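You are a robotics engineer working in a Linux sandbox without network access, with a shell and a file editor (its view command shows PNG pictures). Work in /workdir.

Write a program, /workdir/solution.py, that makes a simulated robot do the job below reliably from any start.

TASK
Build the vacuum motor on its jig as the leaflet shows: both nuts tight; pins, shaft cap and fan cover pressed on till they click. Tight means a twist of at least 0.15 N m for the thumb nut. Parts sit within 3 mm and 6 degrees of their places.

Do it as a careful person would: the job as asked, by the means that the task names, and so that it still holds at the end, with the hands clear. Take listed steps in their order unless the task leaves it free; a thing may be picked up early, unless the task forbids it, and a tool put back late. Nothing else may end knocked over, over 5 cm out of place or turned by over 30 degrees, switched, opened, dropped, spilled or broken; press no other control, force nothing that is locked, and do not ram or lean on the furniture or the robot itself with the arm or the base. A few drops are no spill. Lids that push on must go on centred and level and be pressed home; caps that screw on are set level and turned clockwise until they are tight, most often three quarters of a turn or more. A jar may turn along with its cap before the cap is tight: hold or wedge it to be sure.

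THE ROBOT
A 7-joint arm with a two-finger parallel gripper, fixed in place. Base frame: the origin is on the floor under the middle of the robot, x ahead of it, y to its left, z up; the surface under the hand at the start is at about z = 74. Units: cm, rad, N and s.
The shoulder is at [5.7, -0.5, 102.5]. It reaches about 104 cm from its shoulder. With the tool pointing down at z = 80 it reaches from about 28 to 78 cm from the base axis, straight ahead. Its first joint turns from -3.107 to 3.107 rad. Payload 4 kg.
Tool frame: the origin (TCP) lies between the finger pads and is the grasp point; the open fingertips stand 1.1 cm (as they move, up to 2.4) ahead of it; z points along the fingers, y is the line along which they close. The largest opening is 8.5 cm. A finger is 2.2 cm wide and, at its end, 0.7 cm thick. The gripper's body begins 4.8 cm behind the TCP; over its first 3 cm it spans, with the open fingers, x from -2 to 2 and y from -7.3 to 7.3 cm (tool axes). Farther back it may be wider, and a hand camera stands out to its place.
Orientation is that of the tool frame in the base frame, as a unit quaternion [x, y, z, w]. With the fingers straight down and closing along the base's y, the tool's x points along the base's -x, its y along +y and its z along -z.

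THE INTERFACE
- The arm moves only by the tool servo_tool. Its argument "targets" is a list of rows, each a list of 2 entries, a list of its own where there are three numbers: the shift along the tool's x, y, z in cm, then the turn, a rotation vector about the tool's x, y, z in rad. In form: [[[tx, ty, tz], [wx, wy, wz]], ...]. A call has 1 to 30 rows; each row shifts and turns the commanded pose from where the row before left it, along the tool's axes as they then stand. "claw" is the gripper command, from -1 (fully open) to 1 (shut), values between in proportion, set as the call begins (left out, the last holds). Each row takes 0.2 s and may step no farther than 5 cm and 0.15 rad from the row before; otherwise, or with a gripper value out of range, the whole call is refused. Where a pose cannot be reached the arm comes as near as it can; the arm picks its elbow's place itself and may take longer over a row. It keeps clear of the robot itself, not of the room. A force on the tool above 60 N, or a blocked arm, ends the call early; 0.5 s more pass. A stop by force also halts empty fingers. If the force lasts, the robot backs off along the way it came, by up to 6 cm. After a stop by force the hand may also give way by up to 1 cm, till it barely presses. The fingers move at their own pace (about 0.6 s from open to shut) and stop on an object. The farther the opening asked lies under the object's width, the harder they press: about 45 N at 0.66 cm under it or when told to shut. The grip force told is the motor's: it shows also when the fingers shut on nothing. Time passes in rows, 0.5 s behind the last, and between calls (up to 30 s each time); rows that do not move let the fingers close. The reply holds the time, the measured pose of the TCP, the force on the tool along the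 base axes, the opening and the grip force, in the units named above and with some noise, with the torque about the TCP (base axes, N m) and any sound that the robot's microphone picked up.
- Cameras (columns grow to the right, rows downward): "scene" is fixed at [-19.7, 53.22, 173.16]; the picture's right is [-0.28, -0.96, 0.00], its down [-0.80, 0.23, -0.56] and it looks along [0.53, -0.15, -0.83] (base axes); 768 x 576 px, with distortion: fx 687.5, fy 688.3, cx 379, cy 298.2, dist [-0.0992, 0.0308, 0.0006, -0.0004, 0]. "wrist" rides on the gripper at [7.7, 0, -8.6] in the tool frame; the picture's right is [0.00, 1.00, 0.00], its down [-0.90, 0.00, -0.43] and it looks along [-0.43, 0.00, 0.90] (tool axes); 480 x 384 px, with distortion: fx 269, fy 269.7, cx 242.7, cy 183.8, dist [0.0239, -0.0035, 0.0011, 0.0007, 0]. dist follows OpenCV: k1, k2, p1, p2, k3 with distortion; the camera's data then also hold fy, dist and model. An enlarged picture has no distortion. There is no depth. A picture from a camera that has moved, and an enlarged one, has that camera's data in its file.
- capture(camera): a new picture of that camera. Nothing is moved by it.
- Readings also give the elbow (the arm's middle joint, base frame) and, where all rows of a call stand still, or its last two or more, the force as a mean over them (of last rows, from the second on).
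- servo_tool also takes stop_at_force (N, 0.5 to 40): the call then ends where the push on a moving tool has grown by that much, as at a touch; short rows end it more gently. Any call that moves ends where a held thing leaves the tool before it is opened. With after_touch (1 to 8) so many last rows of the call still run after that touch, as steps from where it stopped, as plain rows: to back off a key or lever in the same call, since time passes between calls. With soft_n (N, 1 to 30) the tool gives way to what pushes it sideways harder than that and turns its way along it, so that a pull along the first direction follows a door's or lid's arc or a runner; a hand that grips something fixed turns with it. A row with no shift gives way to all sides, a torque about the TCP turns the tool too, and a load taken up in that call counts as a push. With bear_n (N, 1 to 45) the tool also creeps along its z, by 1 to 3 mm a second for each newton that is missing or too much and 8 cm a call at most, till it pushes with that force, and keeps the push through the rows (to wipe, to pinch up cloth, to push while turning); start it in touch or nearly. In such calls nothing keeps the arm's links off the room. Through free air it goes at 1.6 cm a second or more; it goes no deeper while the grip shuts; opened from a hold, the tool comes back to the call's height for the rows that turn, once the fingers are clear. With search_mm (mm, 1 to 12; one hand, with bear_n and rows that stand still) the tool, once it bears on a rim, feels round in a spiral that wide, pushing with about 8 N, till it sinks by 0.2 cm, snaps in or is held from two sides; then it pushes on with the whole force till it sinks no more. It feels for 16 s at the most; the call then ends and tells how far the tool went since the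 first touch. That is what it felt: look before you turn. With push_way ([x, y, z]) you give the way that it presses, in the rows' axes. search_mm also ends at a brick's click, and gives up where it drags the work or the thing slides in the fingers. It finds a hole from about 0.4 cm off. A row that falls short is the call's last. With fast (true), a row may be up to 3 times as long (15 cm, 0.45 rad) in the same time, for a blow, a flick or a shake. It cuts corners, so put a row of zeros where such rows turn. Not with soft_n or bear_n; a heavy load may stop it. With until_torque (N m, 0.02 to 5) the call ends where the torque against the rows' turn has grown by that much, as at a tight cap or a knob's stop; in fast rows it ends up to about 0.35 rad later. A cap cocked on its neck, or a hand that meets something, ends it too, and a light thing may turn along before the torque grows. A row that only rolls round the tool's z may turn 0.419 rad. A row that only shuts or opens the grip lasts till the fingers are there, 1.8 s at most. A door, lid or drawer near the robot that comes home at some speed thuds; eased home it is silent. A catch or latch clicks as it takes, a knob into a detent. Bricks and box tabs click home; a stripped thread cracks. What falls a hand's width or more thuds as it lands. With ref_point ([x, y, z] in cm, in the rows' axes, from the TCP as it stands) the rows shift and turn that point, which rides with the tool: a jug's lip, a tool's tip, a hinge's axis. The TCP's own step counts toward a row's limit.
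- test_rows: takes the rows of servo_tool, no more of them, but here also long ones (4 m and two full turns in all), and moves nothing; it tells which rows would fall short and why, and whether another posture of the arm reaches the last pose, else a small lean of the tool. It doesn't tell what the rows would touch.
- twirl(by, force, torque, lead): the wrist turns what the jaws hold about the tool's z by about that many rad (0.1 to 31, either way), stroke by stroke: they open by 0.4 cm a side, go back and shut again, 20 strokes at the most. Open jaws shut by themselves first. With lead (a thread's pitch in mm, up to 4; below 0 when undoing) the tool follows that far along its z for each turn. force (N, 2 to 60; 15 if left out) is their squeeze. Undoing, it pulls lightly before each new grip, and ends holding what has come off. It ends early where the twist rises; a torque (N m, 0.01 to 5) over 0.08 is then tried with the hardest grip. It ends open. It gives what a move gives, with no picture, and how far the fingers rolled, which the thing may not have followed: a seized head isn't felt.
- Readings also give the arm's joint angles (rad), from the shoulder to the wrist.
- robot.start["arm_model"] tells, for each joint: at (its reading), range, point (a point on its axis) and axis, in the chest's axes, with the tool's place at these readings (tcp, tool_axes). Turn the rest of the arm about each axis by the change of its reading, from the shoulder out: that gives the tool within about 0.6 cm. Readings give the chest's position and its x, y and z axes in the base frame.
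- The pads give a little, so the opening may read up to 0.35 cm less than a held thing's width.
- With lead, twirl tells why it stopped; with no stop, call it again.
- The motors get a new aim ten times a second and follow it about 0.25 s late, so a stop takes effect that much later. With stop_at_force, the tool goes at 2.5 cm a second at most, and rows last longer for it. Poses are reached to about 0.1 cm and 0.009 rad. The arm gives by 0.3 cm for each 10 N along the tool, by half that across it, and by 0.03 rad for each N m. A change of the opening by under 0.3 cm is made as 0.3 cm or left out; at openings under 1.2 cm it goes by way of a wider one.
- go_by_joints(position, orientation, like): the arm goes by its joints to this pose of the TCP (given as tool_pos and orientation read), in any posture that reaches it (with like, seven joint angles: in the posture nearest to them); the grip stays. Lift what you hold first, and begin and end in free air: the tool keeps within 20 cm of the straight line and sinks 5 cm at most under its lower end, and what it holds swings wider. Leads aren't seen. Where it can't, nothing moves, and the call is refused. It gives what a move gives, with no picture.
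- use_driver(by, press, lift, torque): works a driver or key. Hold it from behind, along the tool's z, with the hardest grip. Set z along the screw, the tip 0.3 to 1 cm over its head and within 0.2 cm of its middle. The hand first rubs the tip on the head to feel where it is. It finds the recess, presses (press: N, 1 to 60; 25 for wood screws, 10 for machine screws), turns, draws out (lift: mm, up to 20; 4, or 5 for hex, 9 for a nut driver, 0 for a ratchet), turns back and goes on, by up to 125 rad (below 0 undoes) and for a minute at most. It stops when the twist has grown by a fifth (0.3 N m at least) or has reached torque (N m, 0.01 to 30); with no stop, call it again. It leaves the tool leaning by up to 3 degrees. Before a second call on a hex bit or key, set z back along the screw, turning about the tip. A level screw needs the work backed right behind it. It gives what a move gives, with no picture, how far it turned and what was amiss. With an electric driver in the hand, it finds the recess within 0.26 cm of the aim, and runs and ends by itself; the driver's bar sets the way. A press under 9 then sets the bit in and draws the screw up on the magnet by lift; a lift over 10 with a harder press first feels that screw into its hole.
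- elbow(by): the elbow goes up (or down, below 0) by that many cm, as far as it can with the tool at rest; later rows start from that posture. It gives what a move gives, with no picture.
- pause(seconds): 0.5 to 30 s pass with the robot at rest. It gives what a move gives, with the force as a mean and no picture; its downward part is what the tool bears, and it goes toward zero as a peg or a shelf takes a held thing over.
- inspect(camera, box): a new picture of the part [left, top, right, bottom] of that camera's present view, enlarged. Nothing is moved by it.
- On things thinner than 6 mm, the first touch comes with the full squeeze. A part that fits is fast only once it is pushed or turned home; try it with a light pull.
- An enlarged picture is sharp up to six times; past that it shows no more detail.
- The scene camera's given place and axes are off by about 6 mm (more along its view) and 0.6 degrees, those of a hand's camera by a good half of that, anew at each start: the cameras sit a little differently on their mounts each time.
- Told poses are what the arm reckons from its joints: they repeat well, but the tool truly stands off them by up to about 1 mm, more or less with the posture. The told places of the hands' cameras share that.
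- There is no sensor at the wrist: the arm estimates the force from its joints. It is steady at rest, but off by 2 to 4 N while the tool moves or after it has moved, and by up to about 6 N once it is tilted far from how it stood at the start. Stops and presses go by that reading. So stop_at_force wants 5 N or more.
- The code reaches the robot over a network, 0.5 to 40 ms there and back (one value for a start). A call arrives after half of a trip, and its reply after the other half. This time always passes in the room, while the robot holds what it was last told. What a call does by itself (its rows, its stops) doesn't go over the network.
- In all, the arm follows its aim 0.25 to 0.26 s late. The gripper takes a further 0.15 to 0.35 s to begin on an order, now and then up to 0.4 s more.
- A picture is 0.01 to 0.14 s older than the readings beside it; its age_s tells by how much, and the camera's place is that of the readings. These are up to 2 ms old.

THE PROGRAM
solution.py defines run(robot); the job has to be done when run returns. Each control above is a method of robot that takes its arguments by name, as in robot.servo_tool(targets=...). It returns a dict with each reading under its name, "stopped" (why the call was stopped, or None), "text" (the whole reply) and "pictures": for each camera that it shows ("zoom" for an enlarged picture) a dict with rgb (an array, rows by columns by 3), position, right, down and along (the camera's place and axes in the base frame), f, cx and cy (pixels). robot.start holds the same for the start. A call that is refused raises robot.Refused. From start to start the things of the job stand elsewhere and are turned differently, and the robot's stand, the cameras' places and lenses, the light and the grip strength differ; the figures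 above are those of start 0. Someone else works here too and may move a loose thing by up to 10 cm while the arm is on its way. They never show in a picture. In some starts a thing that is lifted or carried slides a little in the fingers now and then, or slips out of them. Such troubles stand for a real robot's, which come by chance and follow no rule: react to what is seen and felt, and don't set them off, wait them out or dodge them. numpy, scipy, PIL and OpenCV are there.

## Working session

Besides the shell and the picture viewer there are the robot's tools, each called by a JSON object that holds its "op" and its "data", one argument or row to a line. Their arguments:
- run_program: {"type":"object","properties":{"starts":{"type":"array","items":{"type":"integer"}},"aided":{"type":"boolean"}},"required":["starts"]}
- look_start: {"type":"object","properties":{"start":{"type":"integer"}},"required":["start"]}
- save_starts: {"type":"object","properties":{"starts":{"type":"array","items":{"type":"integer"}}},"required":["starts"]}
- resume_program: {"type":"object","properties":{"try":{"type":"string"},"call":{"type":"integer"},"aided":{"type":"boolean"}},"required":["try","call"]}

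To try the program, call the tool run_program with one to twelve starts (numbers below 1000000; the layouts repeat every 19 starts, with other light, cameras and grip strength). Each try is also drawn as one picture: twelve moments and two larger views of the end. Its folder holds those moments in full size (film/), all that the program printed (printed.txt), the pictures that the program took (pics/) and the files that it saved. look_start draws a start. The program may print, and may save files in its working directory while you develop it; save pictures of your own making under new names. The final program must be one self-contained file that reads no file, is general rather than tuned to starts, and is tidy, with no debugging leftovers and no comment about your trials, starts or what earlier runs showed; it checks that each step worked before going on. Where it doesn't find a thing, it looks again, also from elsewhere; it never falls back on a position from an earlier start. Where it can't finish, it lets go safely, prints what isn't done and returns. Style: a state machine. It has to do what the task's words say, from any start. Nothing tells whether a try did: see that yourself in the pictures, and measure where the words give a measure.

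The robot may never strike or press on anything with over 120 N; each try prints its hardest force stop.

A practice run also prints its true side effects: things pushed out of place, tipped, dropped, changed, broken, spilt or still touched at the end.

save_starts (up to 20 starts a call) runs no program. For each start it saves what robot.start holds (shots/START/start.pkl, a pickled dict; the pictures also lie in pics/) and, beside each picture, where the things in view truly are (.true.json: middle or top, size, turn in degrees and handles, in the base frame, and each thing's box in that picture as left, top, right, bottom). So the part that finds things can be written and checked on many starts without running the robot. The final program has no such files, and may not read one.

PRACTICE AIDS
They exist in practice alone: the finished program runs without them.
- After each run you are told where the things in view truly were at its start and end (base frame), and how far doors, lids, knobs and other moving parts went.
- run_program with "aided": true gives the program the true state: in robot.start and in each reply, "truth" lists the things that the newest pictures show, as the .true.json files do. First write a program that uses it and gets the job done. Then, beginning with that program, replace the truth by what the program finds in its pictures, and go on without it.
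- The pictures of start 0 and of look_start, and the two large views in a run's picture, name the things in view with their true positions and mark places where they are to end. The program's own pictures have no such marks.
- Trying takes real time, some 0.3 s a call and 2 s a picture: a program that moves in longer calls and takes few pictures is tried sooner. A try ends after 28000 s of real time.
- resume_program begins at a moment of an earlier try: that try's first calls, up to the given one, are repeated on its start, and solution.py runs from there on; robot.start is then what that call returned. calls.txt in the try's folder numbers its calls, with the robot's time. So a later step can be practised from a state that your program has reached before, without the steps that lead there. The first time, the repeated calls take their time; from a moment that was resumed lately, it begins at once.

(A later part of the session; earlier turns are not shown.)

```bash
cd /workdir/dev; cat m8_bench.py
```

```text
from m7_arm import *


# ---------------------------------------------------------------- what is known of the bench

LARGE = (BRACKET, IMPELLER, COVER, FRAME, STATOR, ROTOR, SEAL)
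SMALL = (HOLDER, HOLDER, BEARING, BEARING, NUT, NUT, SPACER, COLLAR, CAP, PIN, PIN)
LIKELY = 0.22
HALVES = ((15, 10, 265, 210), (215, 10, 465, 210))
FINGERS_BOX = (60, 180, 420, 384)
RINGS = ([(40, 42, 0.0), (60, 42, 0.0), (84, 46, 0.4)], [(93, 48, 0.5), (70, 42, 0.1), (49, 42, 0.0)])
FARTHEST_LEFT = 1.3
MAP_CORNER, MAP_SIZE, MAP_CELL = np.array([-60.0, -120.0]), (380, 480), 0.5
TABLE_TOP = 74.0
CELLS = np.dstack([np.moveaxis(np.indices(MAP_SIZE), 0, -1) * MAP_CELL + MAP_CORNER, np.full(MAP_SIZE, TABLE_TOP)])


class Bench:
    """Keeps track of the fixtures, the loose parts and the parts that are built in."""

    def __init__(self, arm):
        self.arm, self.floor = arm, TABLE_TOP
        self.jig = self.stand = self.leaflet = None
        self.loose, self.built, self.missing = [], [], list(LARGE + SMALL)
        self.ghosts, self.shunned, self.merits = [], [], {}
        self.table = np.zeros(MAP_SIZE, bool)

    def things(self, but=None):
        return [thing for thing in [self.jig, self.stand, self.leaflet] + self.built + self.loose
                if thing not in (None, but)]

    # ------------------------------------------------------------ getting about

    def route(self, goal, lifts):
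        """Poses and joint angles that take the hand, and what it holds, from over its place to over the goal."""
        arm, things = self.arm, self.things(but=self.arm.held)

        def free(tool, margin):
            load = arm.held and Thing(arm.held.kind, tool @ inverse(arm.pose) @ arm.held.pose)
            if load and (gap_between(load, things, margin) < margin or load.skin[:, 2].min() < self.floor + margin):
                return False
            return clearance(tool, arm.opening, things, self.floor + margin, margin) >= margin

        for margin in (2.0, 0.6):
            for lift in lifts:
                height = max(min(arm.aim[2, 3], self.floor + 20), goal[2, 3]) + lift
                up, over = (raised(tool, max(height - tool[2, 3], 0)) for tool in (arm.aim, goal))
                first = arm.joints + joints_for(up, arm.joints) - joints_for(arm.aim, arm.joints)
                across, angles = joint_path(up, first, over, joints_for(over, joints_for(goal)))
                ends = straight_path(up, arm.aim, 2.0)[:-1] + straight_path(over, goal, 2.0)[:-1]
                if all(free(tool, margin) for tool in across[1:]) and all(free(tool, 0.01) for tool in ends):
                    return across, angles
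        raise Trouble("the arm finds no way there")

    def travel(self, goal):
        """Goes up, across and down to the goal: by rows where the arm is at ease, else by its joints."""
        arm = self.arm
        for attempt, lifts in enumerate(((-50, -6, 0, 3, 6, 10, 14, 19, 25), (3, 6, 10, 14, 19, 25), (12, 18, 25))):
            across, angles = self.route(goal, lifts)
            if not attempt and angles[:, 5].min() > 0.5 and abs(angles[0, 2]) < 0.45:
                stopped = arm.run(rows_through([arm.aim] + across + [goal]))
            else:
                stopped = apart(arm.aim, across[0]) > 0.1 and arm.move(across[0], within=2.0)
                legs = 1 + int(np.abs(angles[-1] - angles[0])[:6].max() / 0.9)
                marks = np.linspace(0, len(across) - 1, legs + 1).round().astype(int)
                for first, last in zip(marks, marks[1:]):
                    stopped = stopped or arm.swing(across[first + 1:last + 1], angles[last])
                stopped = stopped or (apart(arm.aim, goal) > 0.1 and arm.move(goal))
            if not stopped and apart(arm.pose, goal) < 0.6:
                return
        raise Trouble("the arm does not get there")

    def can_look_from(self, tool):
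        joints, things = joints_for(tool), self.things(but=self.arm.held)
        return slack(joints) > 0 and joints[5] > 0.2 and clearance(tool, self.arm.opening, things, self.floor + 2, 2) >= 2

    def view(self, point, distance, swing=0.0, slant=0.0):
        """Takes the camera to where it looks at the point, as nearly in the way asked as arm and room allow."""
        bearing = heading(point - SHOULDER)
        ways = [(abs(more) + abs(aside) * 0.6 + back / 25, more, aside, back) for back in (0, 6, 14)
                for more in (0, 0.15, 0.3, 0.45, 0.6, 0.8, -0.2) for aside in (0, -0.4, 0.4, -0.9, 0.9, -1.5, 1.5)]
        for _, more, aside, back in sorted(ways):
            tool = self.arm.view_pose(point, distance + back, bearing + np.clip(swing + aside, -2.2, 2.2), slant + more)
            if self.can_look_from(tool):
                return self.travel(tool)
        raise Trouble("the camera can't get there")

    def outlooks(self, thing):
        """The close views that can be had of the thing: a cost, the way from it to the camera and the tool's pose."""
        arm, bearing, found = self.arm, heading(thing.middle - SHOULDER), []
        points, distance = carry(thing.pose, thinned(thing.kind.edges, 40)[:, :3]), 19 + 1.1 * thing.kind.radius
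        for swing in (0.0, -0.7, 0.7, -1.4, 1.4, -2.1, 2.1):
            for slant in (-0.3, 0.0, 0.25, 0.5, 0.75, 1.0):
                for back in (0, 7, 15):
                    tool = arm.view_pose(thing.middle, distance + back, bearing + swing, slant)
                    if self.can_look_from(tool):
                        eye = (tool @ arm.mount)[:3, 3]
                        cost = 0.12 * abs(swing) + back / 20 + 0.5 * max(0.6 - joints_for(tool)[5], 0)
                        found.append((cost, in_sight(points, eye, self.things(but=thing) + [thing]).mean(), eye, tool))
                        break
        if not found:
            raise Trouble(f"the camera can't get to the {thing.kind.name}")
        most = max(shown for _, shown, _, _ in found) + 0.01
        return [(cost + 2 * (1 - shown / most), unit(eye - thing.middle), tool) for cost, shown, eye, tool in found]

    def look_round(self, point, swing, slant):
        """Pictures of what lies round the point."""
        self.view(point, 38, swing, slant)
        return [self.arm.picture(box=box) for box in HALVES]

    # ------------------------------------------------------------ looking over the whole bench

    def sweep(self, offset=0.0):
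        """Pictures of the table from arcs round the robot."""
        stops, pictures = [], []
        for k, bearing in enumerate(np.arange(FARTHEST_LEFT - offset, -1.6, -0.46)):
            for radius, distance, slant in RINGS[k % 2]:
                point = SHOULDER * [1, 1, 0] + radius * level(bearing) + self.floor * Z
                if np.linalg.norm(CELLS[self.table] - point, axis=1).min(initial=np.inf) < 5:
                    stops.append((point, distance, 0.0, slant))
        for stop in stops:
            try:
                self.view(*stop)
            except Trouble:
                continue
            pictures += [self.arm.picture(box=box) for box in HALVES]
        return [picture for picture in pictures if np.mean(picture.colours["mat"] > 0.5) > 0.1]

    def map_table(self, pictures):
        """Finds the table's outline from where the mat shows."""
        mat = np.any([picture.read(picture.colours["mat"], picture.project(CELLS)) > 0.6 for picture in pictures], axis=0)
        labels, count = ndimage.label(ndimage.binary_opening(mat, iterations=3))
        largest = labels == 1 + np.argmax(np.bincount(labels.ravel(), minlength=count + 2)[1:])
        outline = cv2.convexHull(np.argwhere(largest)[:, ::-1].astype(np.int32))
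        self.table = cv2.fillConvexPoly(np.zeros(MAP_SIZE, np.uint8), outline, 1) > 0

    def find_leaflet(self, picture):
        """Finds the leaflet, which the arm has to keep clear of, by its outline and by the mat before its foot."""
        feet, best = CELLS[::3, ::3].reshape(-1, 1, 3), (0.0, None)
        face, outline = thinned(LEAFLET.skin, 30), rectangle((-21.1, 21.1), (0, 30), 0)[::2]
        for yaw in np.arange(0, 2 * np.pi, 0.08):
            place, before = spin(Z, yaw) @ LEAFLET_TILT, carry(spin(Z, yaw), line((-20, -3, 0), (20, -3, 0), 8)[:, :3])
            near = feet[picture.read(picture.colours["mat"], picture.project(feet + before)).mean(1) > 0.4]
            near = near[picture.read(picture.colours["mat"], picture.project(near + carry(place, face)), 1).mean(1) < 0.3]
            if len(near):
                points = near + carry(place, outline[:, :3])
                normals = picture.normals(points, carry(place, outline[:, 3:]))
                scores = picture.agreement(picture.project(points), normals, 2.5).mean(1)
                best = max(best, (scores.max(), pose(near[scores.argmax(), 0]) @ place), key=lambda pair: pair[0])
        if best[0] > LIKELY:
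            self.leaflet = Thing(LEAFLET, best[1])
            self.leaflet.pose, _ = fit(self.leaflet, [picture], (1.0, 1.0, 0.1, 0, 0, 0.04))

    def find_fixtures(self, pictures):
        for name, kind in (("jig", JIG), ("stand", STAND)):
            found = sightings(kind, pictures, self.floor, self.things())
            if getattr(self, name) is None and found and found[0][0] > LIKELY:
                setattr(self, name, found[0][1])
        return self.jig is not None and self.stand is not None

    def find_missing(self, pictures, fallen=False):
        """Looks in the pictures for the parts whose places aren't known; with fallen, however they may lie.

        Small parts look much alike, so they vie for each place, first also with those not yet seen from close by."""
        small = list(dict.fromkeys(SMALL))
        for group, contest in [([kind], False) for kind in LARGE] + [(small, True), (small, False)]:
            found, settled = [], [thing for thing in self.things() if not (contest and thing in self.merits)]
            for kind in (kind for kind in group if kind in self.missing):
                rests = range(len(kind.rests)) if fallen else (0,)
                found += sightings(kind, pictures, self.floor, settled, rests)
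                if fallen or kind.radius < 2:
                    for shelf, height in self.shelves():
                        found += sightings(kind, pictures, height, settled, rests, shelf)
            found = [(score * thing.kind.radius ** 0.3, thing) for score, thing in found if score > LIKELY]
            for merit, thing in sorted(found, key=lambda pair: -pair[0]):
                self.enter(thing, merit)

    def enter(self, thing, merit):
        """Takes a sighting for a missing part, unless its place is better explained otherwise."""
        taken = self.things() + [ghost for ghost in self.ghosts if ghost.kind is thing.kind]
        rivals = [other for other in taken if overlap(thing, other)]
        if thing.kind in self.missing and all(other.kind is not thing.kind and self.merits.get(other, np.inf) < merit - 0.1
                                              for other in rivals):
            for other in rivals:
                self.lose(other)
            self.missing.remove(thing.kind)
            self.loose.append(thing)
            if thing.kind in SMALL:
                self.merits[thing] = merit

    def lose(self, thing):
        """Takes note that the part isn't where it was thought to be."""
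        self.loose.remove(thing)
        self.missing.append(thing.kind)

    def review(self, pictures):
        """Brings what is known of the loose parts in line with new pictures."""
        for thing in list(self.loose):
            shots = [shot for shot in best_shots(thing, pictures) if shot.inside(shot.project(thing.skin)).all()
                     and in_sight(thing.skin, shot.eye[:3, 3], self.things(but=thing) + [shot.hand]).mean() > 0.7]
            if shots and fit(thing, shots, (0.2, 0.2, 0.03, 0, 0, 0.05), self.things())[1] < LIKELY:
                self.lose(thing)
        self.find_missing(pictures, fallen=True)

    def shelves(self):
        """The flat things on which a small part may lie, each with the height of its top."""
        tops = {JIG: PLATE_TOP, STAND: 3.15, FRAME: 0.6, BRACKET: 2.08, IMPELLER: 1.0}
        return [(thing, thing.pose[2, 3] + tops[thing.kind]) for thing in self.things() if thing.kind in tops]

    def calibrate(self, earlier):
        """Looks at the fingers, and at the jig from several sides, which tells both where the jig is and how the
        camera sits on the hand; puts the earlier pictures right."""
        arm, jig, pictures, fingers = self.arm, self.jig, [], []
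        arm.open_to(WIDEST)
        for swing, slant in ((1.7, 0.0), (1.0, 0.5), (0.0, 0.35), (0.0, -0.3), (-1.0, 0.5), (-1.7, 0.0)):
            self.view(jig.middle, 29, swing, slant)
            pictures.append(arm.picture_of(jig, 1.2))
            if slant <= 0:
                fingers.append(arm.picture(box=FINGERS_BOX))
        arm.settle_mount(fingers)
        for picture in pictures:
            picture.eye = picture.eye @ arm.mount_error
        pivot = carry(inverse(arm.mount @ arm.mount_error), BETWEEN_PADS)
        jig.pose, lean = fit_mount(jig, pictures, self.things(), pivot)
        arm.mount_error, self.floor = arm.mount_error @ lean, jig.pose[2, 3]
        for picture in earlier:
            picture.eye = picture.eye @ arm.mount_error
        self.stand.pose, _ = fit(self.stand, best_shots(self.stand, earlier), (0.5, 0.5, 0.05, 0, 0, 0.1), self.things())
```

```bash
cd /workdir/dev; cat m5_finder.py
```

```text
from m4_vision import *


# ---------------------------------------------------------------- finding things

class Likeness:
    """What a thing looks like from above in one of its rests: spots of each colour, spots beside it, and edges."""

    def __init__(self, kind, rest):
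        self.kind, self.rest = kind, rest
        self.cell = np.clip(kind.radius / 22, 0.07, 0.3)
        span = np.arange(-kind.radius - 1, kind.radius + 1, self.cell)
        heights = np.arange(carry(rest, kind.skin)[:, 2].max() + 0.005, 0, -0.07)
        grid = np.stack(np.meshgrid(span, span, heights, indexing="ij"), -1)
        own = carry(inverse(rest), grid)
        shapes = kind.paint + kind.solids
        within = np.stack([shape.distance(own) <= 0.03 for shape in shapes], -1)
        covered, first = within.any((2, 3)), within.any(3).argmax(2)
        rows, columns = np.indices(first.shape)
        tops = grid[rows, columns, first]
        names = np.array([shape.colour or "" for shape in shapes])[within[rows, columns, first].argmax(2)]
        self.spots = {}
        for name in sorted(set(names[covered]) - {""}):
            depth = ndimage.distance_transform_edt(covered & (names == name))
            if depth.max() * self.cell >= 0.2:
                self.spots[name] = thinned(tops[depth >= min(0.6 * depth.max(), 0.5 / self.cell)], 20)
        gap, nearest = ndimage.distance_transform_edt(~covered, return_indices=True)
        beside = np.dstack([tops[..., :2], tops[nearest[0], nearest[1], 2] * 0.7])
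        self.beside = thinned(beside[np.abs(gap * self.cell - 0.6) < self.cell], 24)
        eye = np.array([0.01, 0.0, 500.0])
        edges = kind.outline(carry(inverse(rest), eye))
        edges = thinned(edges[in_sight(carry(rest, edges[:, :3]), eye, [Thing(kind, rest)])], 60)
        self.edges = placed(rest, edges)
        self.edges = self.edges[np.abs(self.edges[:, 5]) < 0.7]
        self.pace = np.clip(kind.radius / 9, 0.2, 0.7)
        self.period = kind.period if abs(rest[2, 2]) > 0.99 else 2 * np.pi
        count = int(self.period * min(kind.radius / self.pace / 1.6, 5))
        self.yaws = np.linspace(0, self.period, max(count, 1), endpoint=False)

    def colouring(self, picture, places, beside=True):
        """How well the picture's colours suit the thing at each of the places (poses of the floor under it)."""
        def share(name, spots):
            points = np.einsum("kij,nj->kni", places[:, :3, :3], spots) + places[:, None, :3, 3]
            return picture.read(picture.colours[name], picture.project(points), 0.6).mean(1)

        shares = [share(name, spots) + 0.05 for name, spots in self.spots.items()]
        return np.prod(shares, axis=0) ** (1 / len(shares)) * (ramp(share("mat", self.beside), 0.1, 0.6) if beside else 1)

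    def scan(self, picture, floor, shelf):
        """The likeliest places in one picture, with their scores: on the mat, or on top of the thing shelf."""
        rays = (np.array([(0, 0), (1, 0), (0, 1), (1, 1)]) * picture.size - picture.centre) / picture.f
        rays = np.column_stack([rays, np.ones(4)]) @ picture.eye[:3, :3].T
        seen = picture.eye[:3, 3] + rays * ((floor - picture.eye[2, 3]) / np.minimum(rays[:, 2], -0.4))[:, None]
        seen, beside = (shelf.skin, False) if shelf else (seen, True)
        xs, ys = (np.arange(seen[:, k].min(), seen[:, k].max(), self.pace) for k in (0, 1))
        grid = np.stack(np.meshgrid(xs, ys, [floor]), -1).reshape(-1, 3)
        grid = grid[picture.inside(picture.project(grid + Z * self.edges[:, 2].mean()), 6)]
        grid = grid[shelf.distance(grid) < 0.1] if shelf else grid
        for name, spots in self.spots.items():
            grid = grid[self.has_near(picture, name, grid, spots)]
        if not len(grid):
            return []
        best = []
        for yaw in self.yaws:
            places = np.tile(spin(Z, yaw), (len(grid), 1, 1))
            places[:, :3, 3] = grid
            scores = self.colouring(picture, places, beside)
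            places, scores = places[scores > 0.25], scores[scores > 0.25]
            if len(places):
                points = carry(spin(Z, yaw), self.edges[:, :3]) + places[:, None, :3, 3]
                normals = picture.normals(points[len(points) // 2], carry(spin(Z, yaw), self.edges[:, 3:]))
                blur = 0.5 * self.pace * picture.scale(grid.mean(0))
                pixels = picture.project(points)
                shown = np.maximum(picture.inside(pixels).mean(1), 0.4)
                scores = scores * picture.agreement(pixels, normals, blur).mean(1) / shown ** 0.6
                best += [(scores[k], places[k]) for k in np.argsort(-scores)[:25] if scores[k] > 0.06]
        return best

    def has_near(self, picture, name, grid, spots):
        """Whether that colour shows near enough to each grid point for the thing to be there."""
        size = 2 * int(np.linalg.norm(spots[:, :2], axis=1).min() * picture.scale(grid.mean(0)) + 2) + 1 if len(grid) else 1
        layer = cv2.dilate(picture.colours[name].astype(np.float32), np.ones((min(size, 201),) * 2, np.uint8))
        return picture.read(layer, picture.project(grid + Z * spots[:, 2].mean())) > 0.3


def thinned(rows, count):
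    return rows[np.unique(np.linspace(0, len(rows) - 1, count).astype(int))] if len(rows) else rows


@lru_cache(None)
def likeness_of(kind, index):
    return Likeness(kind, kind.rests[index])


def sightings(kind, pictures, floor, others=(), rests=(0,), shelf=None, most=10):
    """Where the pictures seem to show a thing of that kind, best first, as pairs of a score and a thing."""
    guesses = [(score, place, likeness_of(kind, index)) for index in rests for picture in pictures
               for score, place in likeness_of(kind, index).scan(picture, floor, shelf)]
    tried, found = [], []
    for _, place, likeness in sorted(guesses, key=lambda guess: -guess[0]):
        thing = Thing(kind, place @ likeness.rest)
        if len(tried) == most:
            break
        turns = [abs(wrap(heading(place[:3, 0]) - heading(old[:3, 0]), likeness.period or 0.1))
                 for old, same in tried if same is likeness and apart(place, old) < 0.5 * kind.radius]
        if len(turns) > 1 or (turns and turns[0] < 0.4):
            continue
        if any(overlap(thing, other) for other in others):
            continue
        tried.append((place, likeness))
        shots = best_shots(thing, pictures)
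        yaw = 0.15 * (len(likeness.yaws) > 1)
        thing.pose, borne = fit(thing, shots, (0.4, 0.4, 0.03, 0, 0, yaw), others)
        under = (thing.pose @ inverse(likeness.rest))[None]
        found.append((borne * max(likeness.colouring(shot, under, not shelf)[0] for shot in shots), thing))
    return sorted(found, key=lambda pair: -pair[0])


def overlap(one, other):
    """Whether two things would stand in each other, so that one of them can't be there."""
    if np.linalg.norm(one.middle - other.middle) > one.kind.radius + other.kind.radius:
        return False
    small, large = sorted((one, other), key=lambda thing: thing.kind.radius)
    return np.mean(large.distance(small.skin) < 0.05) > 0.3 or np.linalg.norm(one.middle - other.middle) < 1.0


def best_shots(thing, pictures):
    """The one or two pictures that show the most of the thing, and from most nearly above."""
    def merit(picture):
        way = picture.eye[:3, 3] - thing.middle
        return picture.inside(picture.project(thing.skin)).mean() + 0.3 * unit(way)[2]

    ranked = sorted(pictures, key=merit, reverse=True)
    return [picture for picture in ranked[:2] if merit(picture) > merit(ranked[0]) - 0.15]


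# ---------------------------------------------------------------- finding a thing that has tumbled

TUMBLE_PACE = 0.24


def attitudes(kind):
    """All the ways in which a thing of that kind may be turned, a small angle apart."""
    tilts = np.arccos(np.linspace(1, -1, int(4 * np.pi / TUMBLE_PACE ** 2)))
    rolls = np.linspace(0, kind.period, 1 + int(kind.period / TUMBLE_PACE), endpoint=False)
    return [spin(Z, 2.4 * k) @ spin(Y, tilt) @ spin(Z, roll)
            for k, tilt in enumerate(tilts[tilts <= kind.most_tilt]) for roll in rolls]


@lru_cache(1000)
def edges_from(kind, way):
    """Some of the edges that a thing shows from that direction in its own axes, measured from its middle."""
    eye = kind.middle + 30 * unit(way)
    edges = kind.outline(eye)
    edges = edges[np.abs(edges[:, 3:] @ unit(way)) < 0.9]
    return placed(pose(-kind.middle), thinned(edges[in_sight(edges[:, :3], eye, [Thing(kind, UPRIGHT)])], 48))


def tint_of(kind, picture):
    """How much each pixel is of one of the kind's own colours."""
    names = {shape.colour for shape in kind.solids + kind.paint} - {None, "dark", "hole"}
    names = names & {"red", "blue", "warm"} or names
    return np.max([picture.colours[name] for name in names], axis=0).astype(np.float32)


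def spots_for(kind, pictures, point, reach, pace, others, floor):
    """The places round the point where the middle of a thing might be: its colour shows, and something bears it."""
    span = np.arange(-reach, reach + pace, pace)
    spots = point + np.stack(np.meshgrid(span, span, span[point[2] + span > floor + 0.3]), -1).reshape(-1, 3)
    shown = 0
    for picture in pictures:
        layer = cv2.dilate(tint_of(kind, picture), np.ones((1 + int(1.8 * kind.radius * picture.scale(point)),) * 2))
        shown = shown + (picture.read(layer, picture.project(spots)) > 0.4)
    spots = spots[shown >= min(len(pictures), 2)]
    room = np.min([spots[:, 2] - floor] + [other.distance(spots) for other in others
                                           if other.distance(point) < 1.8 * reach + kind.radius], axis=0)
    return spots[(room < 0.8 * kind.radius + pace) & (room > (0.25 if kind.radius < 3 else -1.0))]


def hunt(kind, pictures, point, reach, others, floor):
    """Looks round the point for a thing that may lie anyhow and on anything, in pictures from several sides.
    Gives its likeliest pose and the share of its edges that the pictures bear out."""
    pace, guesses = np.clip(kind.radius / 8, 0.2, 0.7), []
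    spots = spots_for(kind, pictures, point, reach, pace, others, floor)
    views = [(picture, picture.inside(picture.project(spots))) for picture in pictures]
    counts = np.maximum(sum(inside for _, inside in views), min(len(pictures), 2))
    for axes in attitudes(kind) if len(spots) else ():
        scores = np.zeros(len(spots))
        above = spots[:, 2] + carry(axes, kind.skin - kind.middle)[:, 2].min() > floor - 1.5 * pace
        for picture, inside in views:
            way = tuple(np.round(5 * unit((picture.eye[:3, 3] - point) @ axes[:3, :3])))
            edges, chosen = placed(axes, edges_from(kind, way)), inside & above
            if len(edges) and chosen.any():
                scores[chosen] += picture.agreement(picture.project(spots[chosen, None] + edges[:, :3]),
                                                    picture.normals(point + edges[:, :3], edges[:, 3:]),
                                                    0.5 * pace * picture.scale(point)).sum(1) / max(len(edges), 30)
        best = np.argmax(scores / counts)
        guesses.append((scores[best] / counts[best], pose(spots[best]) @ axes @ pose(-kind.middle)))
    found = [(UPRIGHT, 0.0)]
    for _, place in sorted(guesses, key=lambda guess: -guess[0])[:24]:
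        for spread in ([pace] * 3 + [0.15] * 3, [0.1] * 3 + [0.04] * 3):
            place, borne = fit(Thing(kind, place), pictures, spread, others)
        skin = carry(place, kind.skin)
        if skin[:, 2].min() > floor - 0.3 and all(other.distance(skin).min() > -0.5 for other in others):
            found.append((place, borne))
    return max(found, key=lambda pair: pair[1])


def at_rest(thing, floor):
    """The nearest pose in which the thing lies on the floor in one of its rests."""
    kind, up = thing.kind, thing.pose[2, :3]
    ups = [(rest @ spin(Z, roll))[2, :3] for rest in kind.rests for roll in np.arange(0, 2 * np.pi, kind.period or 0.02)]
    axes = thing.pose[:3, :3] @ between(max(ups, key=up.dot), up)
    return shift(*thing.middle[:2], floor) @ kind.settled(pose(axes=axes))
```

```bash
cd /workdir/dev; cat ma_build.py
```

```text
from m9_plan import *


# ---------------------------------------------------------------- the skills

SEEN = 0.35
ON_TABLE = np.array([0.4, 0.4, 0.04, 0.0, 0.0, 0.16])
ON_JIG = np.array([0.07, 0.07, 0.04, 0.0, 0.0, 0.01])
IN_PLACE = np.array([0.15, 0.15, 0.3, 0.04, 0.04, 0.03])
ASKEW = np.array([1.0, 1.0, 0.8, 0.15, 0.15, 0.15])
JUST_TAKEN = np.array([0.1, 0.06, 0.015, 0.0, 0.004, 0.01])
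IN_HAND = np.array([0.06, 0.03, 0.015, 0.0, 0.02, 0.01])
SLID = np.array([0.5, 0.05, 0.5, 0.03, 0.25, 0.12])
PRESS_FACES = {BEARING: (0.8, 1.3), PIN: (2.59, 0.0), CAP: (2.0, 0.0), COVER: (4.3, 4.9), SEAL: (0.95, 4.8)}
LOOKALIKES = {BRACKET: turns_of(0.0, np.pi / 6)[1:6], CAP: [shift(z=2.0) @ INVERTED],
              PIN: [shift(z=4.09) @ INVERTED]}
HARDEST_PRESS = 52.0
NUT_LEAD, NUT_TORQUE, NUT_WAIST = 0.8, 0.25, 1.2


class Worker:
    """Looks at, takes, puts in and fastens one part."""

    def __init__(self, arm, bench):
        self.arm, self.bench = arm, bench
        self.grip = self.tracing = self.pressed_across = None

    def locate(self, thing):
        """Looks at a loose part from close by, and if need be from another side; tells whether it is there."""
        outlooks = sorted(self.bench.outlooks(thing), key=lambda look: look[0] + 1.5 * angle_between(look[1], Z))
        aside = [look for look in outlooks if angle_between(look[1], outlooks[0][1]) > 0.35]
        for _, _, tool in outlooks[:1] + aside[:1]:
            self.bench.travel(tool)
            pictures, others = [self.arm.picture_of(thing, 1.5)], self.bench.things(but=thing)
            place, borne = fit(thing, pictures, ON_TABLE, others)
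            for change in LOOKALIKES.get(thing.kind, ()):
                other, better = fit(Thing(thing.kind, thing.pose @ change), pictures, ON_TABLE, others)
                place, borne = (other, better) if better > borne + 0.02 else (place, borne)
            if borne > SEEN:
                thing.pose = place
                return True
        return False

    def take(self, thing, grasp):
        arm, bench, name = self.arm, self.bench, thing.kind.name
        arm.open_to(grasp.opening)
        bench.travel(raised(thing.pose @ grasp.tool, 4.0))
        place, borne = fit(thing, [arm.picture_of(thing)], ON_TABLE * 0.4, bench.things())
        if borne < SEEN:
            raise Trouble(f"the {name} doesn't show under the fingers")
        thing.pose, goal = place, place @ grasp.tool
        if arm.move(shift(z=1.5) @ goal, within=0.5, stop_at_force=15) or arm.move(goal, 0.15, 0.5, stop_at_force=12):
            raise Trouble(f"the fingers met something on their way to the {name}")
        arm.open_to(0.0)
        aside = (inverse(arm.pose) @ thing.pose @ grasp.tool)[1, 3]
        thing.pose, self.grip = pose(-aside * arm.pose[:3, 1]) @ thing.pose, grasp.grip
        if not -0.38 < arm.opening - grasp.grip.width < 0.28 + 0.1 * grasp.grip.width or not self.trace(thing):
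            arm.open_to(grasp.opening)
            raise Trouble(f"the fingers did not get the {name}")
        arm.held, arm.held_width = thing, grasp.grip.width

    def lift(self):
        """Lifts the held part clear of what it lay on or stood in."""
        thing, others = self.arm.held, self.bench.things(but=self.arm.held)
        clear = (z for z in (3, 5, 8, 11, 14) if gap_between(Thing(thing.kind, shift(z=z) @ thing.pose), others, 1) > 0.3)
        self.arm.rise(next(clear, 3))

    def glance(self, thing):
        """A picture of the part in the fingers, the other things, the pads' pose, and that pose turned to the ray
        from the camera, along which the picture tells least."""
        picture, pads = self.arm.picture_of(thing, 1.2), self.arm.pose @ shift(z=tip_of(self.grip.width) - 0.6)
        ray = carry(inverse(pads), picture.eye[:3, 3])
        return picture, self.bench.things(but=thing), pads, pads @ spin(Y, np.arctan2(-ray[0], -ray[2]))

    def trace(self, thing):
        """Measures how the fingers have taken the part, and keeps how it looks there; tells whether it shows."""
        picture, others, _, along_ray = self.glance(thing)
        place, borne = fit(thing, [picture], ON_TABLE / 2, others)
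        if borne > max(fit(thing, [picture], JUST_TAKEN, others, along_ray)[1] + 0.15, 0.5):
            thing.pose = place
        thing.pose, borne = fit(thing, [picture], JUST_TAKEN + self.grip.play, others, along_ray)
        self.tracing = traced(thing, picture, others) if borne > SEEN else None
        return borne > SEEN

    def look_in_hand(self, thing):
        """Measures how the part sits in the fingers, going by how it looked when it was taken. Gives how well the
        picture bears that out, and whether the part has slid."""
        (picture, others, pads, along_ray), before = self.glance(thing), thing.pose
        near = fit(Thing(self.tracing, before), [picture], IN_HAND + self.grip.play, others, along_ray)
        far = fit(Thing(self.tracing, before), [picture], SLID + self.grip.play, others, pads)
        thing.pose, borne = far if far[1] > max(near[1] + 0.12, 0.45) else near
        change = step_of(inverse(pads) @ thing.pose @ inverse(before) @ pads)
        return borne, np.linalg.norm(change[:3]) > 0.3 or np.linalg.norm(change[3:]) > 0.1

    def sight(self, things, pictures):
        """The small motion that brings things which stand together in line with the pictures."""
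        others = [other for other in self.bench.things() if other not in things]
        motion, borne = fit(Thing(Assembly(things), np.eye(4)), pictures, ON_JIG, others)
        return motion if borne > SEEN else np.eye(4)

    def tool_for(self, target, goal, height):
        """The tool's pose that has the held part that far from its goal."""
        return goal @ pose(target.way * height) @ inverse(self.arm.held.pose) @ self.arm.pose

    def hover(self, target, goal):
        """The tool's pose that has the held part short of its goal, and so far that nothing hides it from the camera."""
        arm, others = self.arm, self.bench.things(but=self.arm.held)
        points = carry(inverse(arm.pose) @ arm.held.pose, self.tracing.edges[:, :3])
        near, *farther = (self.tool_for(target, goal, target.entry + more) for more in (2, 4, 6, 8, 11))
        tools = [near] + [tool for tool in farther if np.isfinite(awkwardness(tool))
                          and clearance(tool, arm.opening, others, self.bench.floor) > 0.3]
        return max(tools, key=lambda tool: min(in_sight(carry(tool, points), (tool @ arm.mount)[:3, 3], others).mean(), 0.9))

    def insert(self, target, goal):
        """Takes the held part in, feeling round for the way if it sticks; tells whether it may be let go."""
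        arm, way = self.arm, goal[:3, :3] @ target.way
        depth = target.entry - target.release
        end = target.release - 0.22 * (depth < 0.3) if target.release else -0.4
        enough = target.caught if target.step and target.step.finish == "press" else target.release + min(0.3, depth / 4)

        def height():
            return offsets(arm.held.pose, goal, target.way)[0]

        for above, pace in ((1.1, 0.6), (0.4, 0.4)):
            if height() > target.entry + above:
                arm.move(self.tool_for(target, goal, target.entry + above), pace=pace, stop_at_force=15)
        arm.run(straight_path(arm.aim, self.tool_for(target, goal, end), 0.3), stop_at_force=10)
        if not target.entry:
            return height() < 0.45
        for search in ({},) if depth < 0.5 else ({}, {"search_mm": 3}, {"search_mm": 5}):
            for _ in range(3):
                before = height()
                if before > enough:
                    arm.bear(-way, 12, 0.4 if search else 1.0, **search)
                if height() > before - 0.15:
                    break
                if height() > enough:
                    arm.feel(way * (end - height()), 10, 0.3)
        return height() < max(enough, target.caught) and offsets(arm.held.pose, goal, target.way)[1] < 0.8

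    def let_go(self, grasp):
        self.arm.open_to(grasp.let_go)
        self.arm.move(raised(self.arm.aim, 4.0), within=1.0, pace=1.5)

    def screw(self, goal):
        """Takes the nut that stands on its rod afresh from straight above and runs it down; tells whether it is
        tight, so that a second try turns it no farther."""
        arm = self.arm
        arm.open_to(self.grip.width + 0.9)
        upright = between(arm.aim[:3, 2], -Z) @ arm.aim[:3, :3]
        tool = pose(goal[:3, 3] + Z * (NUT_WAIST + tip_of(self.grip.width)), upright)
        arm.move(shift(z=1.0) @ tool, pace=0.5, stop_at_force=12)
        for _ in range(7):
            arm.move(tool, 0.12, 0.4, stop_at_force=12)
            reply = arm.note(arm.robot.twirl(by=31.0, lead=NUT_LEAD, torque=NUT_TORQUE))
            if "torque" in (reply["stopped"] or "") and reply["fingers rolled"] < 0.5:
                return True
            if arm.opening < self.grip.width / 2:
                break
        return False

    def pressing_pose(self, thing, goal, again):
        """The tool's pose with the fingertips on the seated part: clear of other things, with one finger on the side
        that stands high, and if it is pressed again, across the way they stood before."""
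        bench, (face, opening) = self.bench, PRESS_FACES[thing.kind]
        point, others = carry(goal, Z * face), bench.things(but=thing)

        def merit(tool):
            room = min(clearance(shift(z=z) @ tool, opening, others, bench.floor, 0.5) for z in (0.3, 2, 5))
            same = abs(tool[:3, 1] @ self.pressed_across) if again else 0.0
            return room - 0.3 * awkwardness(tool) + 3 * abs(tool[:3, 1] @ thing.pose[:3, 2]) - 0.15 * same

        tool = max((pose(point + Z * tip_of(opening), hand_axes(heading(point - SHOULDER) + yaw))
                    for yaw in np.linspace(-2.4, 2.4, 49)), key=merit)
        self.pressed_across = tool[:3, 1]
        return tool, opening

    def press(self, thing, goal, clicks, again):
        """Presses the part down with the fingertips, harder and harder, till it clicks or sits and sinks no more;
        tells whether it did."""
        arm, heard, (tool, opening) = self.arm, self.arm.clicks, self.pressing_pose(thing, goal, again)
        over = max(thing.pose[2, 3] - goal[2, 3], 0) + 0.7
        arm.open_to(opening)
        self.bench.travel(shift(z=over + 4) @ tool)
        arm.move(shift(z=over + 0.7) @ tool, stop_at_force=10)
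        arm.move(shift(z=over) @ tool, pace=0.4, stop_at_force=10)
        arm.feel(-Z * (over + 0.4), 8, 0.3)
        heights, pushed = [np.inf, np.inf], np.zeros(3)
        for _ in range(18 + int(over / 0.3)):
            off, force = arm.pose[:3, 3] - tool[:3, 3], np.array(arm.reply["wrist_force"])
            heights.append(off[2])
            seated = not clicks and heights[-1] < 0.22 and heights[-3] - heights[-1] < 0.06
            if seated or arm.clicks > heard or force[2] > HARDEST_PRESS:
                break
            way = (0.015 * force - 0.5 * off) * [1, 1, 0] - 0.3 * Z
            if arm.creep(way)["stopped"]:
                pushed = np.zeros(3)
                break
            pushed = pushed + way
        arm.creep(0.6 * Z - pushed, 0.5)
        arm.open_to(opening + 0.6)
        arm.rise(3.0 + over)
        return seated or arm.clicks > heard

    def examine(self, thing, goal, target, base):
        """Looks at a part that was put on base, from two sides. Gives the motion that brings base in line with the
        pictures, and the part's pose in them; None for that where it doesn't show near its goal."""
        bench, pictures = self.bench, []
        outlooks = bench.outlooks(thing)
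        pairs = [(a[0] + b[0] - 1.5 * min(angle_between(a[1], b[1]), 0.75), a[2], b[2]) for a in outlooks for b in outlooks]
        for tool in sorted(min(pairs, key=lambda pair: pair[0])[1:], key=lambda tool: apart(tool, self.arm.pose)):
            bench.travel(tool)
            pictures.append(self.arm.picture_of(thing, max(4.5 - thing.kind.radius, 1.0)))
        motion, others = self.sight(base, pictures), bench.things(but=thing)
        guesses = [Thing(thing.kind, motion @ goal @ pose(target.way * height))
                   for height in np.linspace(0, target.entry, 2 + int(target.entry))]
        fits = [fit(guess, pictures, IN_PLACE, others) for guess in guesses]
        if max(borne for _, borne in fits) < 0.5:
            fits += [fit(Thing(thing.kind, fit(guess, pictures, ASKEW, others)[0]), pictures, IN_PLACE, others)
                     for guess in guesses]
        place, borne = max(fits, key=lambda pair: pair[1])
        return motion, place if borne > SEEN else None
```

```bash
cd /workdir/dev; cat m9_plan.py
```

```text
from m8_bench import *


# ---------------------------------------------------------------- how each part can be held

class Grip:
    """A way to hold a part. The pads close along y of frame and touch the patch that xs and zs span in it.

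    lowest: how far down the upright part the fingertips may reach where it is built in; None for a grip that only
    serves to move it. flat: the pads meet faces that lie one way only, not a cylinder round the part's axis.
    hub: the part is wider farther down, so that lowest holds wherever it is put.
    play: how far the part may hang askew between the pads.
    """

    def __init__(self, width, xs, zs, lowest=None, frame=UPRIGHT, flat=False, hub=False, play=0.01):
        self.width, self.lowest, self.frame, self.flat, self.hub = width, lowest, frame, flat, hub
        self.play = np.array([0, 0, 0, play, 0, 0])
        self.patch = np.array([(x, 0, z) for x in np.unique(np.linspace(*xs, 5)) for z in np.linspace(*zs, 7)])


ENDWISE, CROSSWISE = spin(X, np.pi / 2), spin(Z, np.pi / 2)
GRIPS = {
    FRAME: [Grip(2.08, (3.3, 5.4), (1.8, 4.1), 1.0, flat=True, hub=True)],
    BEARING: [Grip(2.47, (0, 0), (0.05, 0.75), 0.05)],
    STATOR: [Grip(5.8, (-1.5, 1.5), (1.3, 3.7), 1.0, CROSSWISE, flat=True), Grip(6.45, (0, 0), (3.85, 4.55), flat=True)],
    ROTOR: [Grip(0.8, (0, 0), (11.8, 13.7), 11.0), Grip(3.96, (0, 0), (4.7, 7.4), 3.7)],
    HOLDER: [Grip(2.0, (1.3, 2.3), (0.1, 1.3), 1.05, flat=True), Grip(1.4, (-1.2, -0.4), (0.1, 1.3), flat=True),
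             Grip(1.4, (-2.6, -1.8), (0.1, 1.3), flat=True),
             Grip(5.8, (-0.5, 0.5), (0.3, 1.1), None, shift(-0.5) @ CROSSWISE, flat=True)],
    PIN: [Grip(1.17, (0, 0), (1.7, 2.55), 1.62), Grip(1.17, (0, 0), (1.6, 2.55), 0.85),
          Grip(2.6, (0, 0), (-0.1, 0.1), None, shift(z=1.3) @ ENDWISE)],
    BRACKET: [Grip(3.54, (0, 0), (2.2, 2.9), 2.25, hub=True)],
    NUT: [Grip(2.14, (0, 0), (0.9, 1.6), 1.1)],
    SPACER: [Grip(1.7, (0, 0), (0.1, 0.9), 0.2)],
    IMPELLER: [Grip(3.56, (0, 0), (1.2, 2.05), 1.2, hub=True)],
    COLLAR: [Grip(1.48, (0, 0), (0.3, 0.85), 0.45, hub=True)],
    CAP: [Grip(1.4, (0, 0), (0.8, 1.8), 0.7), Grip(2.0, (-0.4, 0.4), (-0.4, 0.4), None, shift(z=1.0) @ ENDWISE)],
    COVER: [Grip(4.34, (0, 0), (4.5, 5.4), 4.45, hub=True)],
    SEAL: [Grip(0.92, (0, 0), (0.1, 0.9), 0.5, shift(y=2.42), play=0.08)],
}


class Target:
    """Where a part is to go next. goals are pairs of a pose and its cost; way is the side from which the part comes,
    in its own axes. entry: how far from the goal it meets what takes it, 0 on the mat. release: how far from the goal
    the fingers let it go. caught: from how near the goal it stays where it is if they let it go early.
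    step: the leaflet's step, if the part is built in there."""

    def __init__(self, goals, grips, way=Z, entry=0.0, release=0.0, caught=0.0, step=None):
        self.goals, self.grips, self.way, self.step = goals, grips, way, step
        self.entry, self.release, self.caught = entry, release, caught


class Grasp:
    """A grip with the tool's pose on the part; the fingers come to it by spare wider than the part."""

    def __init__(self, grip, tool, cost, spare=1.0):
        self.grip, self.tool, self.cost = grip, tool, cost
        self.opening = min(grip.width + spare, WIDEST)
        self.let_go = max(grip.width + 0.5, 1.3)


class Move:
    """A part's way from where it lies to one of a target's goals."""

    def __init__(self, thing, grasp, target, goal, cost):
        self.thing, self.grasp, self.target, self.goal, self.cost = thing, grasp, target, goal, cost
        self.sighted = np.eye(4)


def turns_of(period, step=np.pi / 12):
    """The turns about z by multiples of the period, or in small steps all round where there is none."""
    return [spin(Z, angle) for angle in np.arange(0, 2 * np.pi - 0.01, period or step)]


def pad_seats(grip, frame, axes, limits, cramped):
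    """Where the TCP goes so that the pads bear best on the patch, and how well they do (0 to 1); with cramped, the
    best for each of several shifts to the side.

    Each limit is a direction and the least level along it that the fingertips may reach."""
    patch, tip = carry(frame, grip.patch), tip_of(grip.width)
    middle = patch.mean(0)
    flat = (patch - middle) @ axes
    x, depth = (grid.ravel() for grid in np.meshgrid(np.arange(-1.5, 1.51, 0.05), np.arange(-0.4, 2.0, 0.05)))
    offsets = np.column_stack([x, np.zeros_like(x), tip - depth])
    corners = np.vstack([tip_corners(grip.width), tip_corners(min(grip.width + 1.0, WIDEST))])
    allowed = np.ones(len(x), bool)
    for way, least in limits:
        allowed &= middle @ way + (corners @ axes.T @ way).min() - offsets @ axes.T @ way >= least
    x, depth, offsets = x[allowed], depth[allowed], offsets[allowed]
    within = np.minimum(PAD - np.abs(x[:, None] + flat[:, 0]), depth[:, None] - flat[:, 2])
    bite = np.sqrt(np.clip(within / 0.6, 0, 1)).mean(1)
    merit = bite - 0.02 * np.abs(x) - 0.01 * depth
    for aim in (-1.0, -0.75, -0.5, 0.0, 0.5, 0.75, 1.0) if cramped else (None,):
        if len(merit):
            best = np.argmax(merit - np.abs(x - aim) * 10 if cramped else merit)
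            if bite[best] > 0.12:
                yield middle - axes @ offsets[best], bite[best]


def awkwardness(tool):
    """A cost for the hand's tilt and for a strained posture; endless where the arm can't be there."""
    tilt = np.arccos(np.clip(-tool[2, 2], -1, 1))
    if tilt > 1.35:
        return np.inf
    joints = joints_for(tool)
    strain = 0.08 * joints[6] ** 2 + 0.5 * max(0.4 - joints[5], 0) + 2 * max(joints[3] - 2.1, joints[5] - 1.45, 0)
    return tilt ** 2 + strain if slack(joints) >= 0 else np.inf


def grip_axes(thing, target):
    """The grips of the target, each with its frame on the thing, the hand's axes and a cost."""
    axis = thing.pose[:3, :3] @ target.way
    for grip in target.grips:
        rolls = (0.0, -0.25, 0.25) if grip.flat and not target.entry else (0.0,)
        for own_turn in turns_of(thing.kind.period * grip.flat):
            frame = thing.pose @ own_turn @ grip.frame
            slope = abs(frame[2, 1])
            pitches = np.radians(np.arange(0, 360, 15)) if slope < 0.55 else ()
            for roll, pitch, flip in product(rolls, pitches, (0.0, np.pi) if grip.flat else (0.0,)):
                axes = frame[:3, :3] @ turn(Y * pitch) @ turn(Z * flip) @ turn(X * roll)
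                if -axes[2, 2] > 0.22 and axes[:, 2] @ axis < 0.01:
                    yield grip, frame, axes, 12 * abs(roll) + 1.5 * slope + 0.5 * (grip.lowest is None)


def grasps_of(thing, target, cramped=False):
    """All the ways to take the thing where it lies that also let it be put at the target; with cramped, also those
    that hold it off the pads' middle or come to it with less to spare."""
    floor, axis = thing.skin[:, 2].min(), thing.pose[:3, :3] @ target.way
    for grip, frame, axes, cost in grip_axes(thing, target):
        lowest = grip.lowest if target.entry or grip.hub else (thing.kind.skin @ target.way).min() + 0.1
        limits = [(Z, floor + 0.08), (axis, thing.pose[:3, 3] @ axis + lowest)]
        for place, bite in pad_seats(grip, frame, axes, limits, cramped):
            for spare in (1.0, 0.5) if cramped else (1.0,):
                yield Grasp(grip, inverse(thing.pose) @ pose(place, axes), cost + 0.8 * (1 - bite) + 1 - spare, spare)


class Planner:
    """Weighs the ways to move one thing among the others."""

    def __init__(self, bench, thing, others):
        self.bench, self.thing, self.others, self.known = bench, thing, others, {}

    def strain(self, tool):
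        """A cost for the arm's posture, and for a pose at which something has gone wrong before."""
        key = tuple(np.round(tool[:3].ravel(), 1) + 0.0)
            self.known[key] = awkwardness(tool) + sum(0.4 + 1.5 * (np.abs(old - tool)[:3, :3].max() < 0.45)
                                                      for old in self.bench.shunned if apart(old, tool) < 3)

    def crowding(self, tool, grip, opening, steps, things):
        """A cost for coming near things at that pose and on the way to it."""
        key = (grip, opening, len(things), *np.round(tool[:3].ravel(), 1) + 0.0)
            gap = clearance(tool, grip.width, self.others, self.bench.floor, 0.4)
            for step in steps:
                if gap > 0.06:
                    gap = min(gap, clearance(pose(step) @ tool, opening, things, self.bench.floor, 0.4))
            self.known[key] = 3 * (0.4 - gap) if gap > 0.06 else np.inf

    def taking(self, grasp):
        return self.crowding(self.thing.pose @ grasp.tool, grasp.grip, grasp.opening, [0 * Z, 1.5 * Z, 4 * Z],
                             self.others + [self.thing])

    def putting(self, grasp, target, goal):
        back = goal[:3, :3] @ target.way * (target.entry - target.release + 1.0)
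        return self.crowding(goal @ pose(target.way * target.release) @ grasp.tool, grasp.grip, grasp.let_go,
                             [0 * Z, back / 2, back, 4 * Z], self.others)

    def best(self, target, held=None, cramped=False):
        """The best move to the target, or None; held is the grasp where the fingers have the thing already."""
        choices, short = [], pose(target.way * target.release)
        for grasp in [held] if held else grasps_of(self.thing, target, cramped):
            first = 0.0 if held else grasp.cost + self.strain(self.thing.pose @ grasp.tool)
            if np.isfinite(first):
                choices += [(first + cost + self.strain(goal @ short @ grasp.tool), grasp, goal)
                            for goal, cost in target.goals]
        best, least = None, np.inf
        for cost, grasp, goal in sorted(choices, key=lambda choice: choice[0]):
            if cost >= least:
                break
            cost += 0.0 if held else self.taking(grasp)
            if cost < least:
                cost += self.putting(grasp, target, goal)
            if cost < least:
                best, least = Move(self.thing, grasp, target, goal, cost), cost
        return best

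    def hardship(self):
        """The cost of the easiest way to pick the thing up."""
        thing, least = self.thing, np.inf
        grasps = grasps_of(thing, Target([], GRIPS[thing.kind], thing.pose[2, :3]))
        costs = [(grasp.cost + self.strain(thing.pose @ grasp.tool), grasp) for grasp in grasps]
        for cost, grasp in sorted(costs, key=lambda pair: pair[0]):
            if cost < least:
                least = min(least, cost + self.taking(grasp))
        return least

    def halt(self, target):
        """The best move of the thing, as it lies, to a free place from which it can go on to the target, or None;
        and the cost of going on from there."""
        thing, known = self.thing, {}

        def onward(goal):
            axis = goal[:3, 2] if thing.kind.period == 0 else goal[:3, :2].ravel()
            key = (*np.round(carry(goal, thing.kind.middle)), *np.round(axis, 1) + 0.0)
            if key not in known:
                move = Planner(self.bench, Thing(thing.kind, goal), self.others).best(target)
                known[key] = move.cost if move else np.inf
            return known[key]

        halt = on_the_mat(self.bench, thing, thing.pose)
        halt.goals = [(goal, cost + 2 * min(onward(goal), 8.0)) for goal, cost in halt.goals]
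        move = self.best(halt) or self.best(halt, cramped=True)
        return move, onward(move.goal) if move else np.inf


def free_spots(bench, thing, count=4):
    """Places on the mat, handy to the arm and with room round them, other than where the thing lies."""
    cells = CELLS[::3, ::3].reshape(-1, 3)
    reach = np.linalg.norm((cells - SHOULDER)[:, :2], axis=1)
    size = np.linalg.norm((thing.skin - thing.middle)[:, :2], axis=1).max()
    edge = ndimage.distance_transform_edt(bench.table)[::3, ::3].ravel() * MAP_CELL - size
    usable = (reach > 40) & (reach < 70) & (edge > 3) & (np.linalg.norm(cells - thing.middle, axis=1) > 5)
    usable &= np.abs(heading((cells - SHOULDER).T)) < FARTHEST_LEFT
    cells, reach, room = cells[usable], reach[usable], edge[usable]
    for other in bench.things(but=thing):
        room = np.minimum(room, np.min([other.distance(cells + Z * z) for z in (0.5, 1.7, 5.0)], axis=0) - size)
    costs = (0.25 * np.maximum(6 - room, 0) + ((reach - 54) / 16) ** 2
             + 0.1 * np.maximum(20 + size - np.linalg.norm(cells - bench.jig.middle, axis=1), 0)
             + np.linalg.norm(cells - thing.middle, axis=1) / 100)
    spots = []
    for k in np.argsort(costs):
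        if room[k] > 1.2 and all(np.linalg.norm(cells[k] - spot) > 6 for spot, _ in spots):
            spots.append((np.append(cells[k, :2], bench.floor), costs[k]))
        if len(spots) == count:
            break
    return spots


def on_the_mat(bench, thing, rest):
    """The target of putting the thing down somewhere free, to lie as in the pose rest."""
    rest = thing.kind.settled(pose(axes=rest[:3, :3]))
    goals = [(pose(spot) @ yaw @ rest, cost) for spot, cost in free_spots(bench, thing)
             for yaw in turns_of(0.0, np.pi / 6)]
    return Target(goals, GRIPS[thing.kind], rest[2, :3])
```

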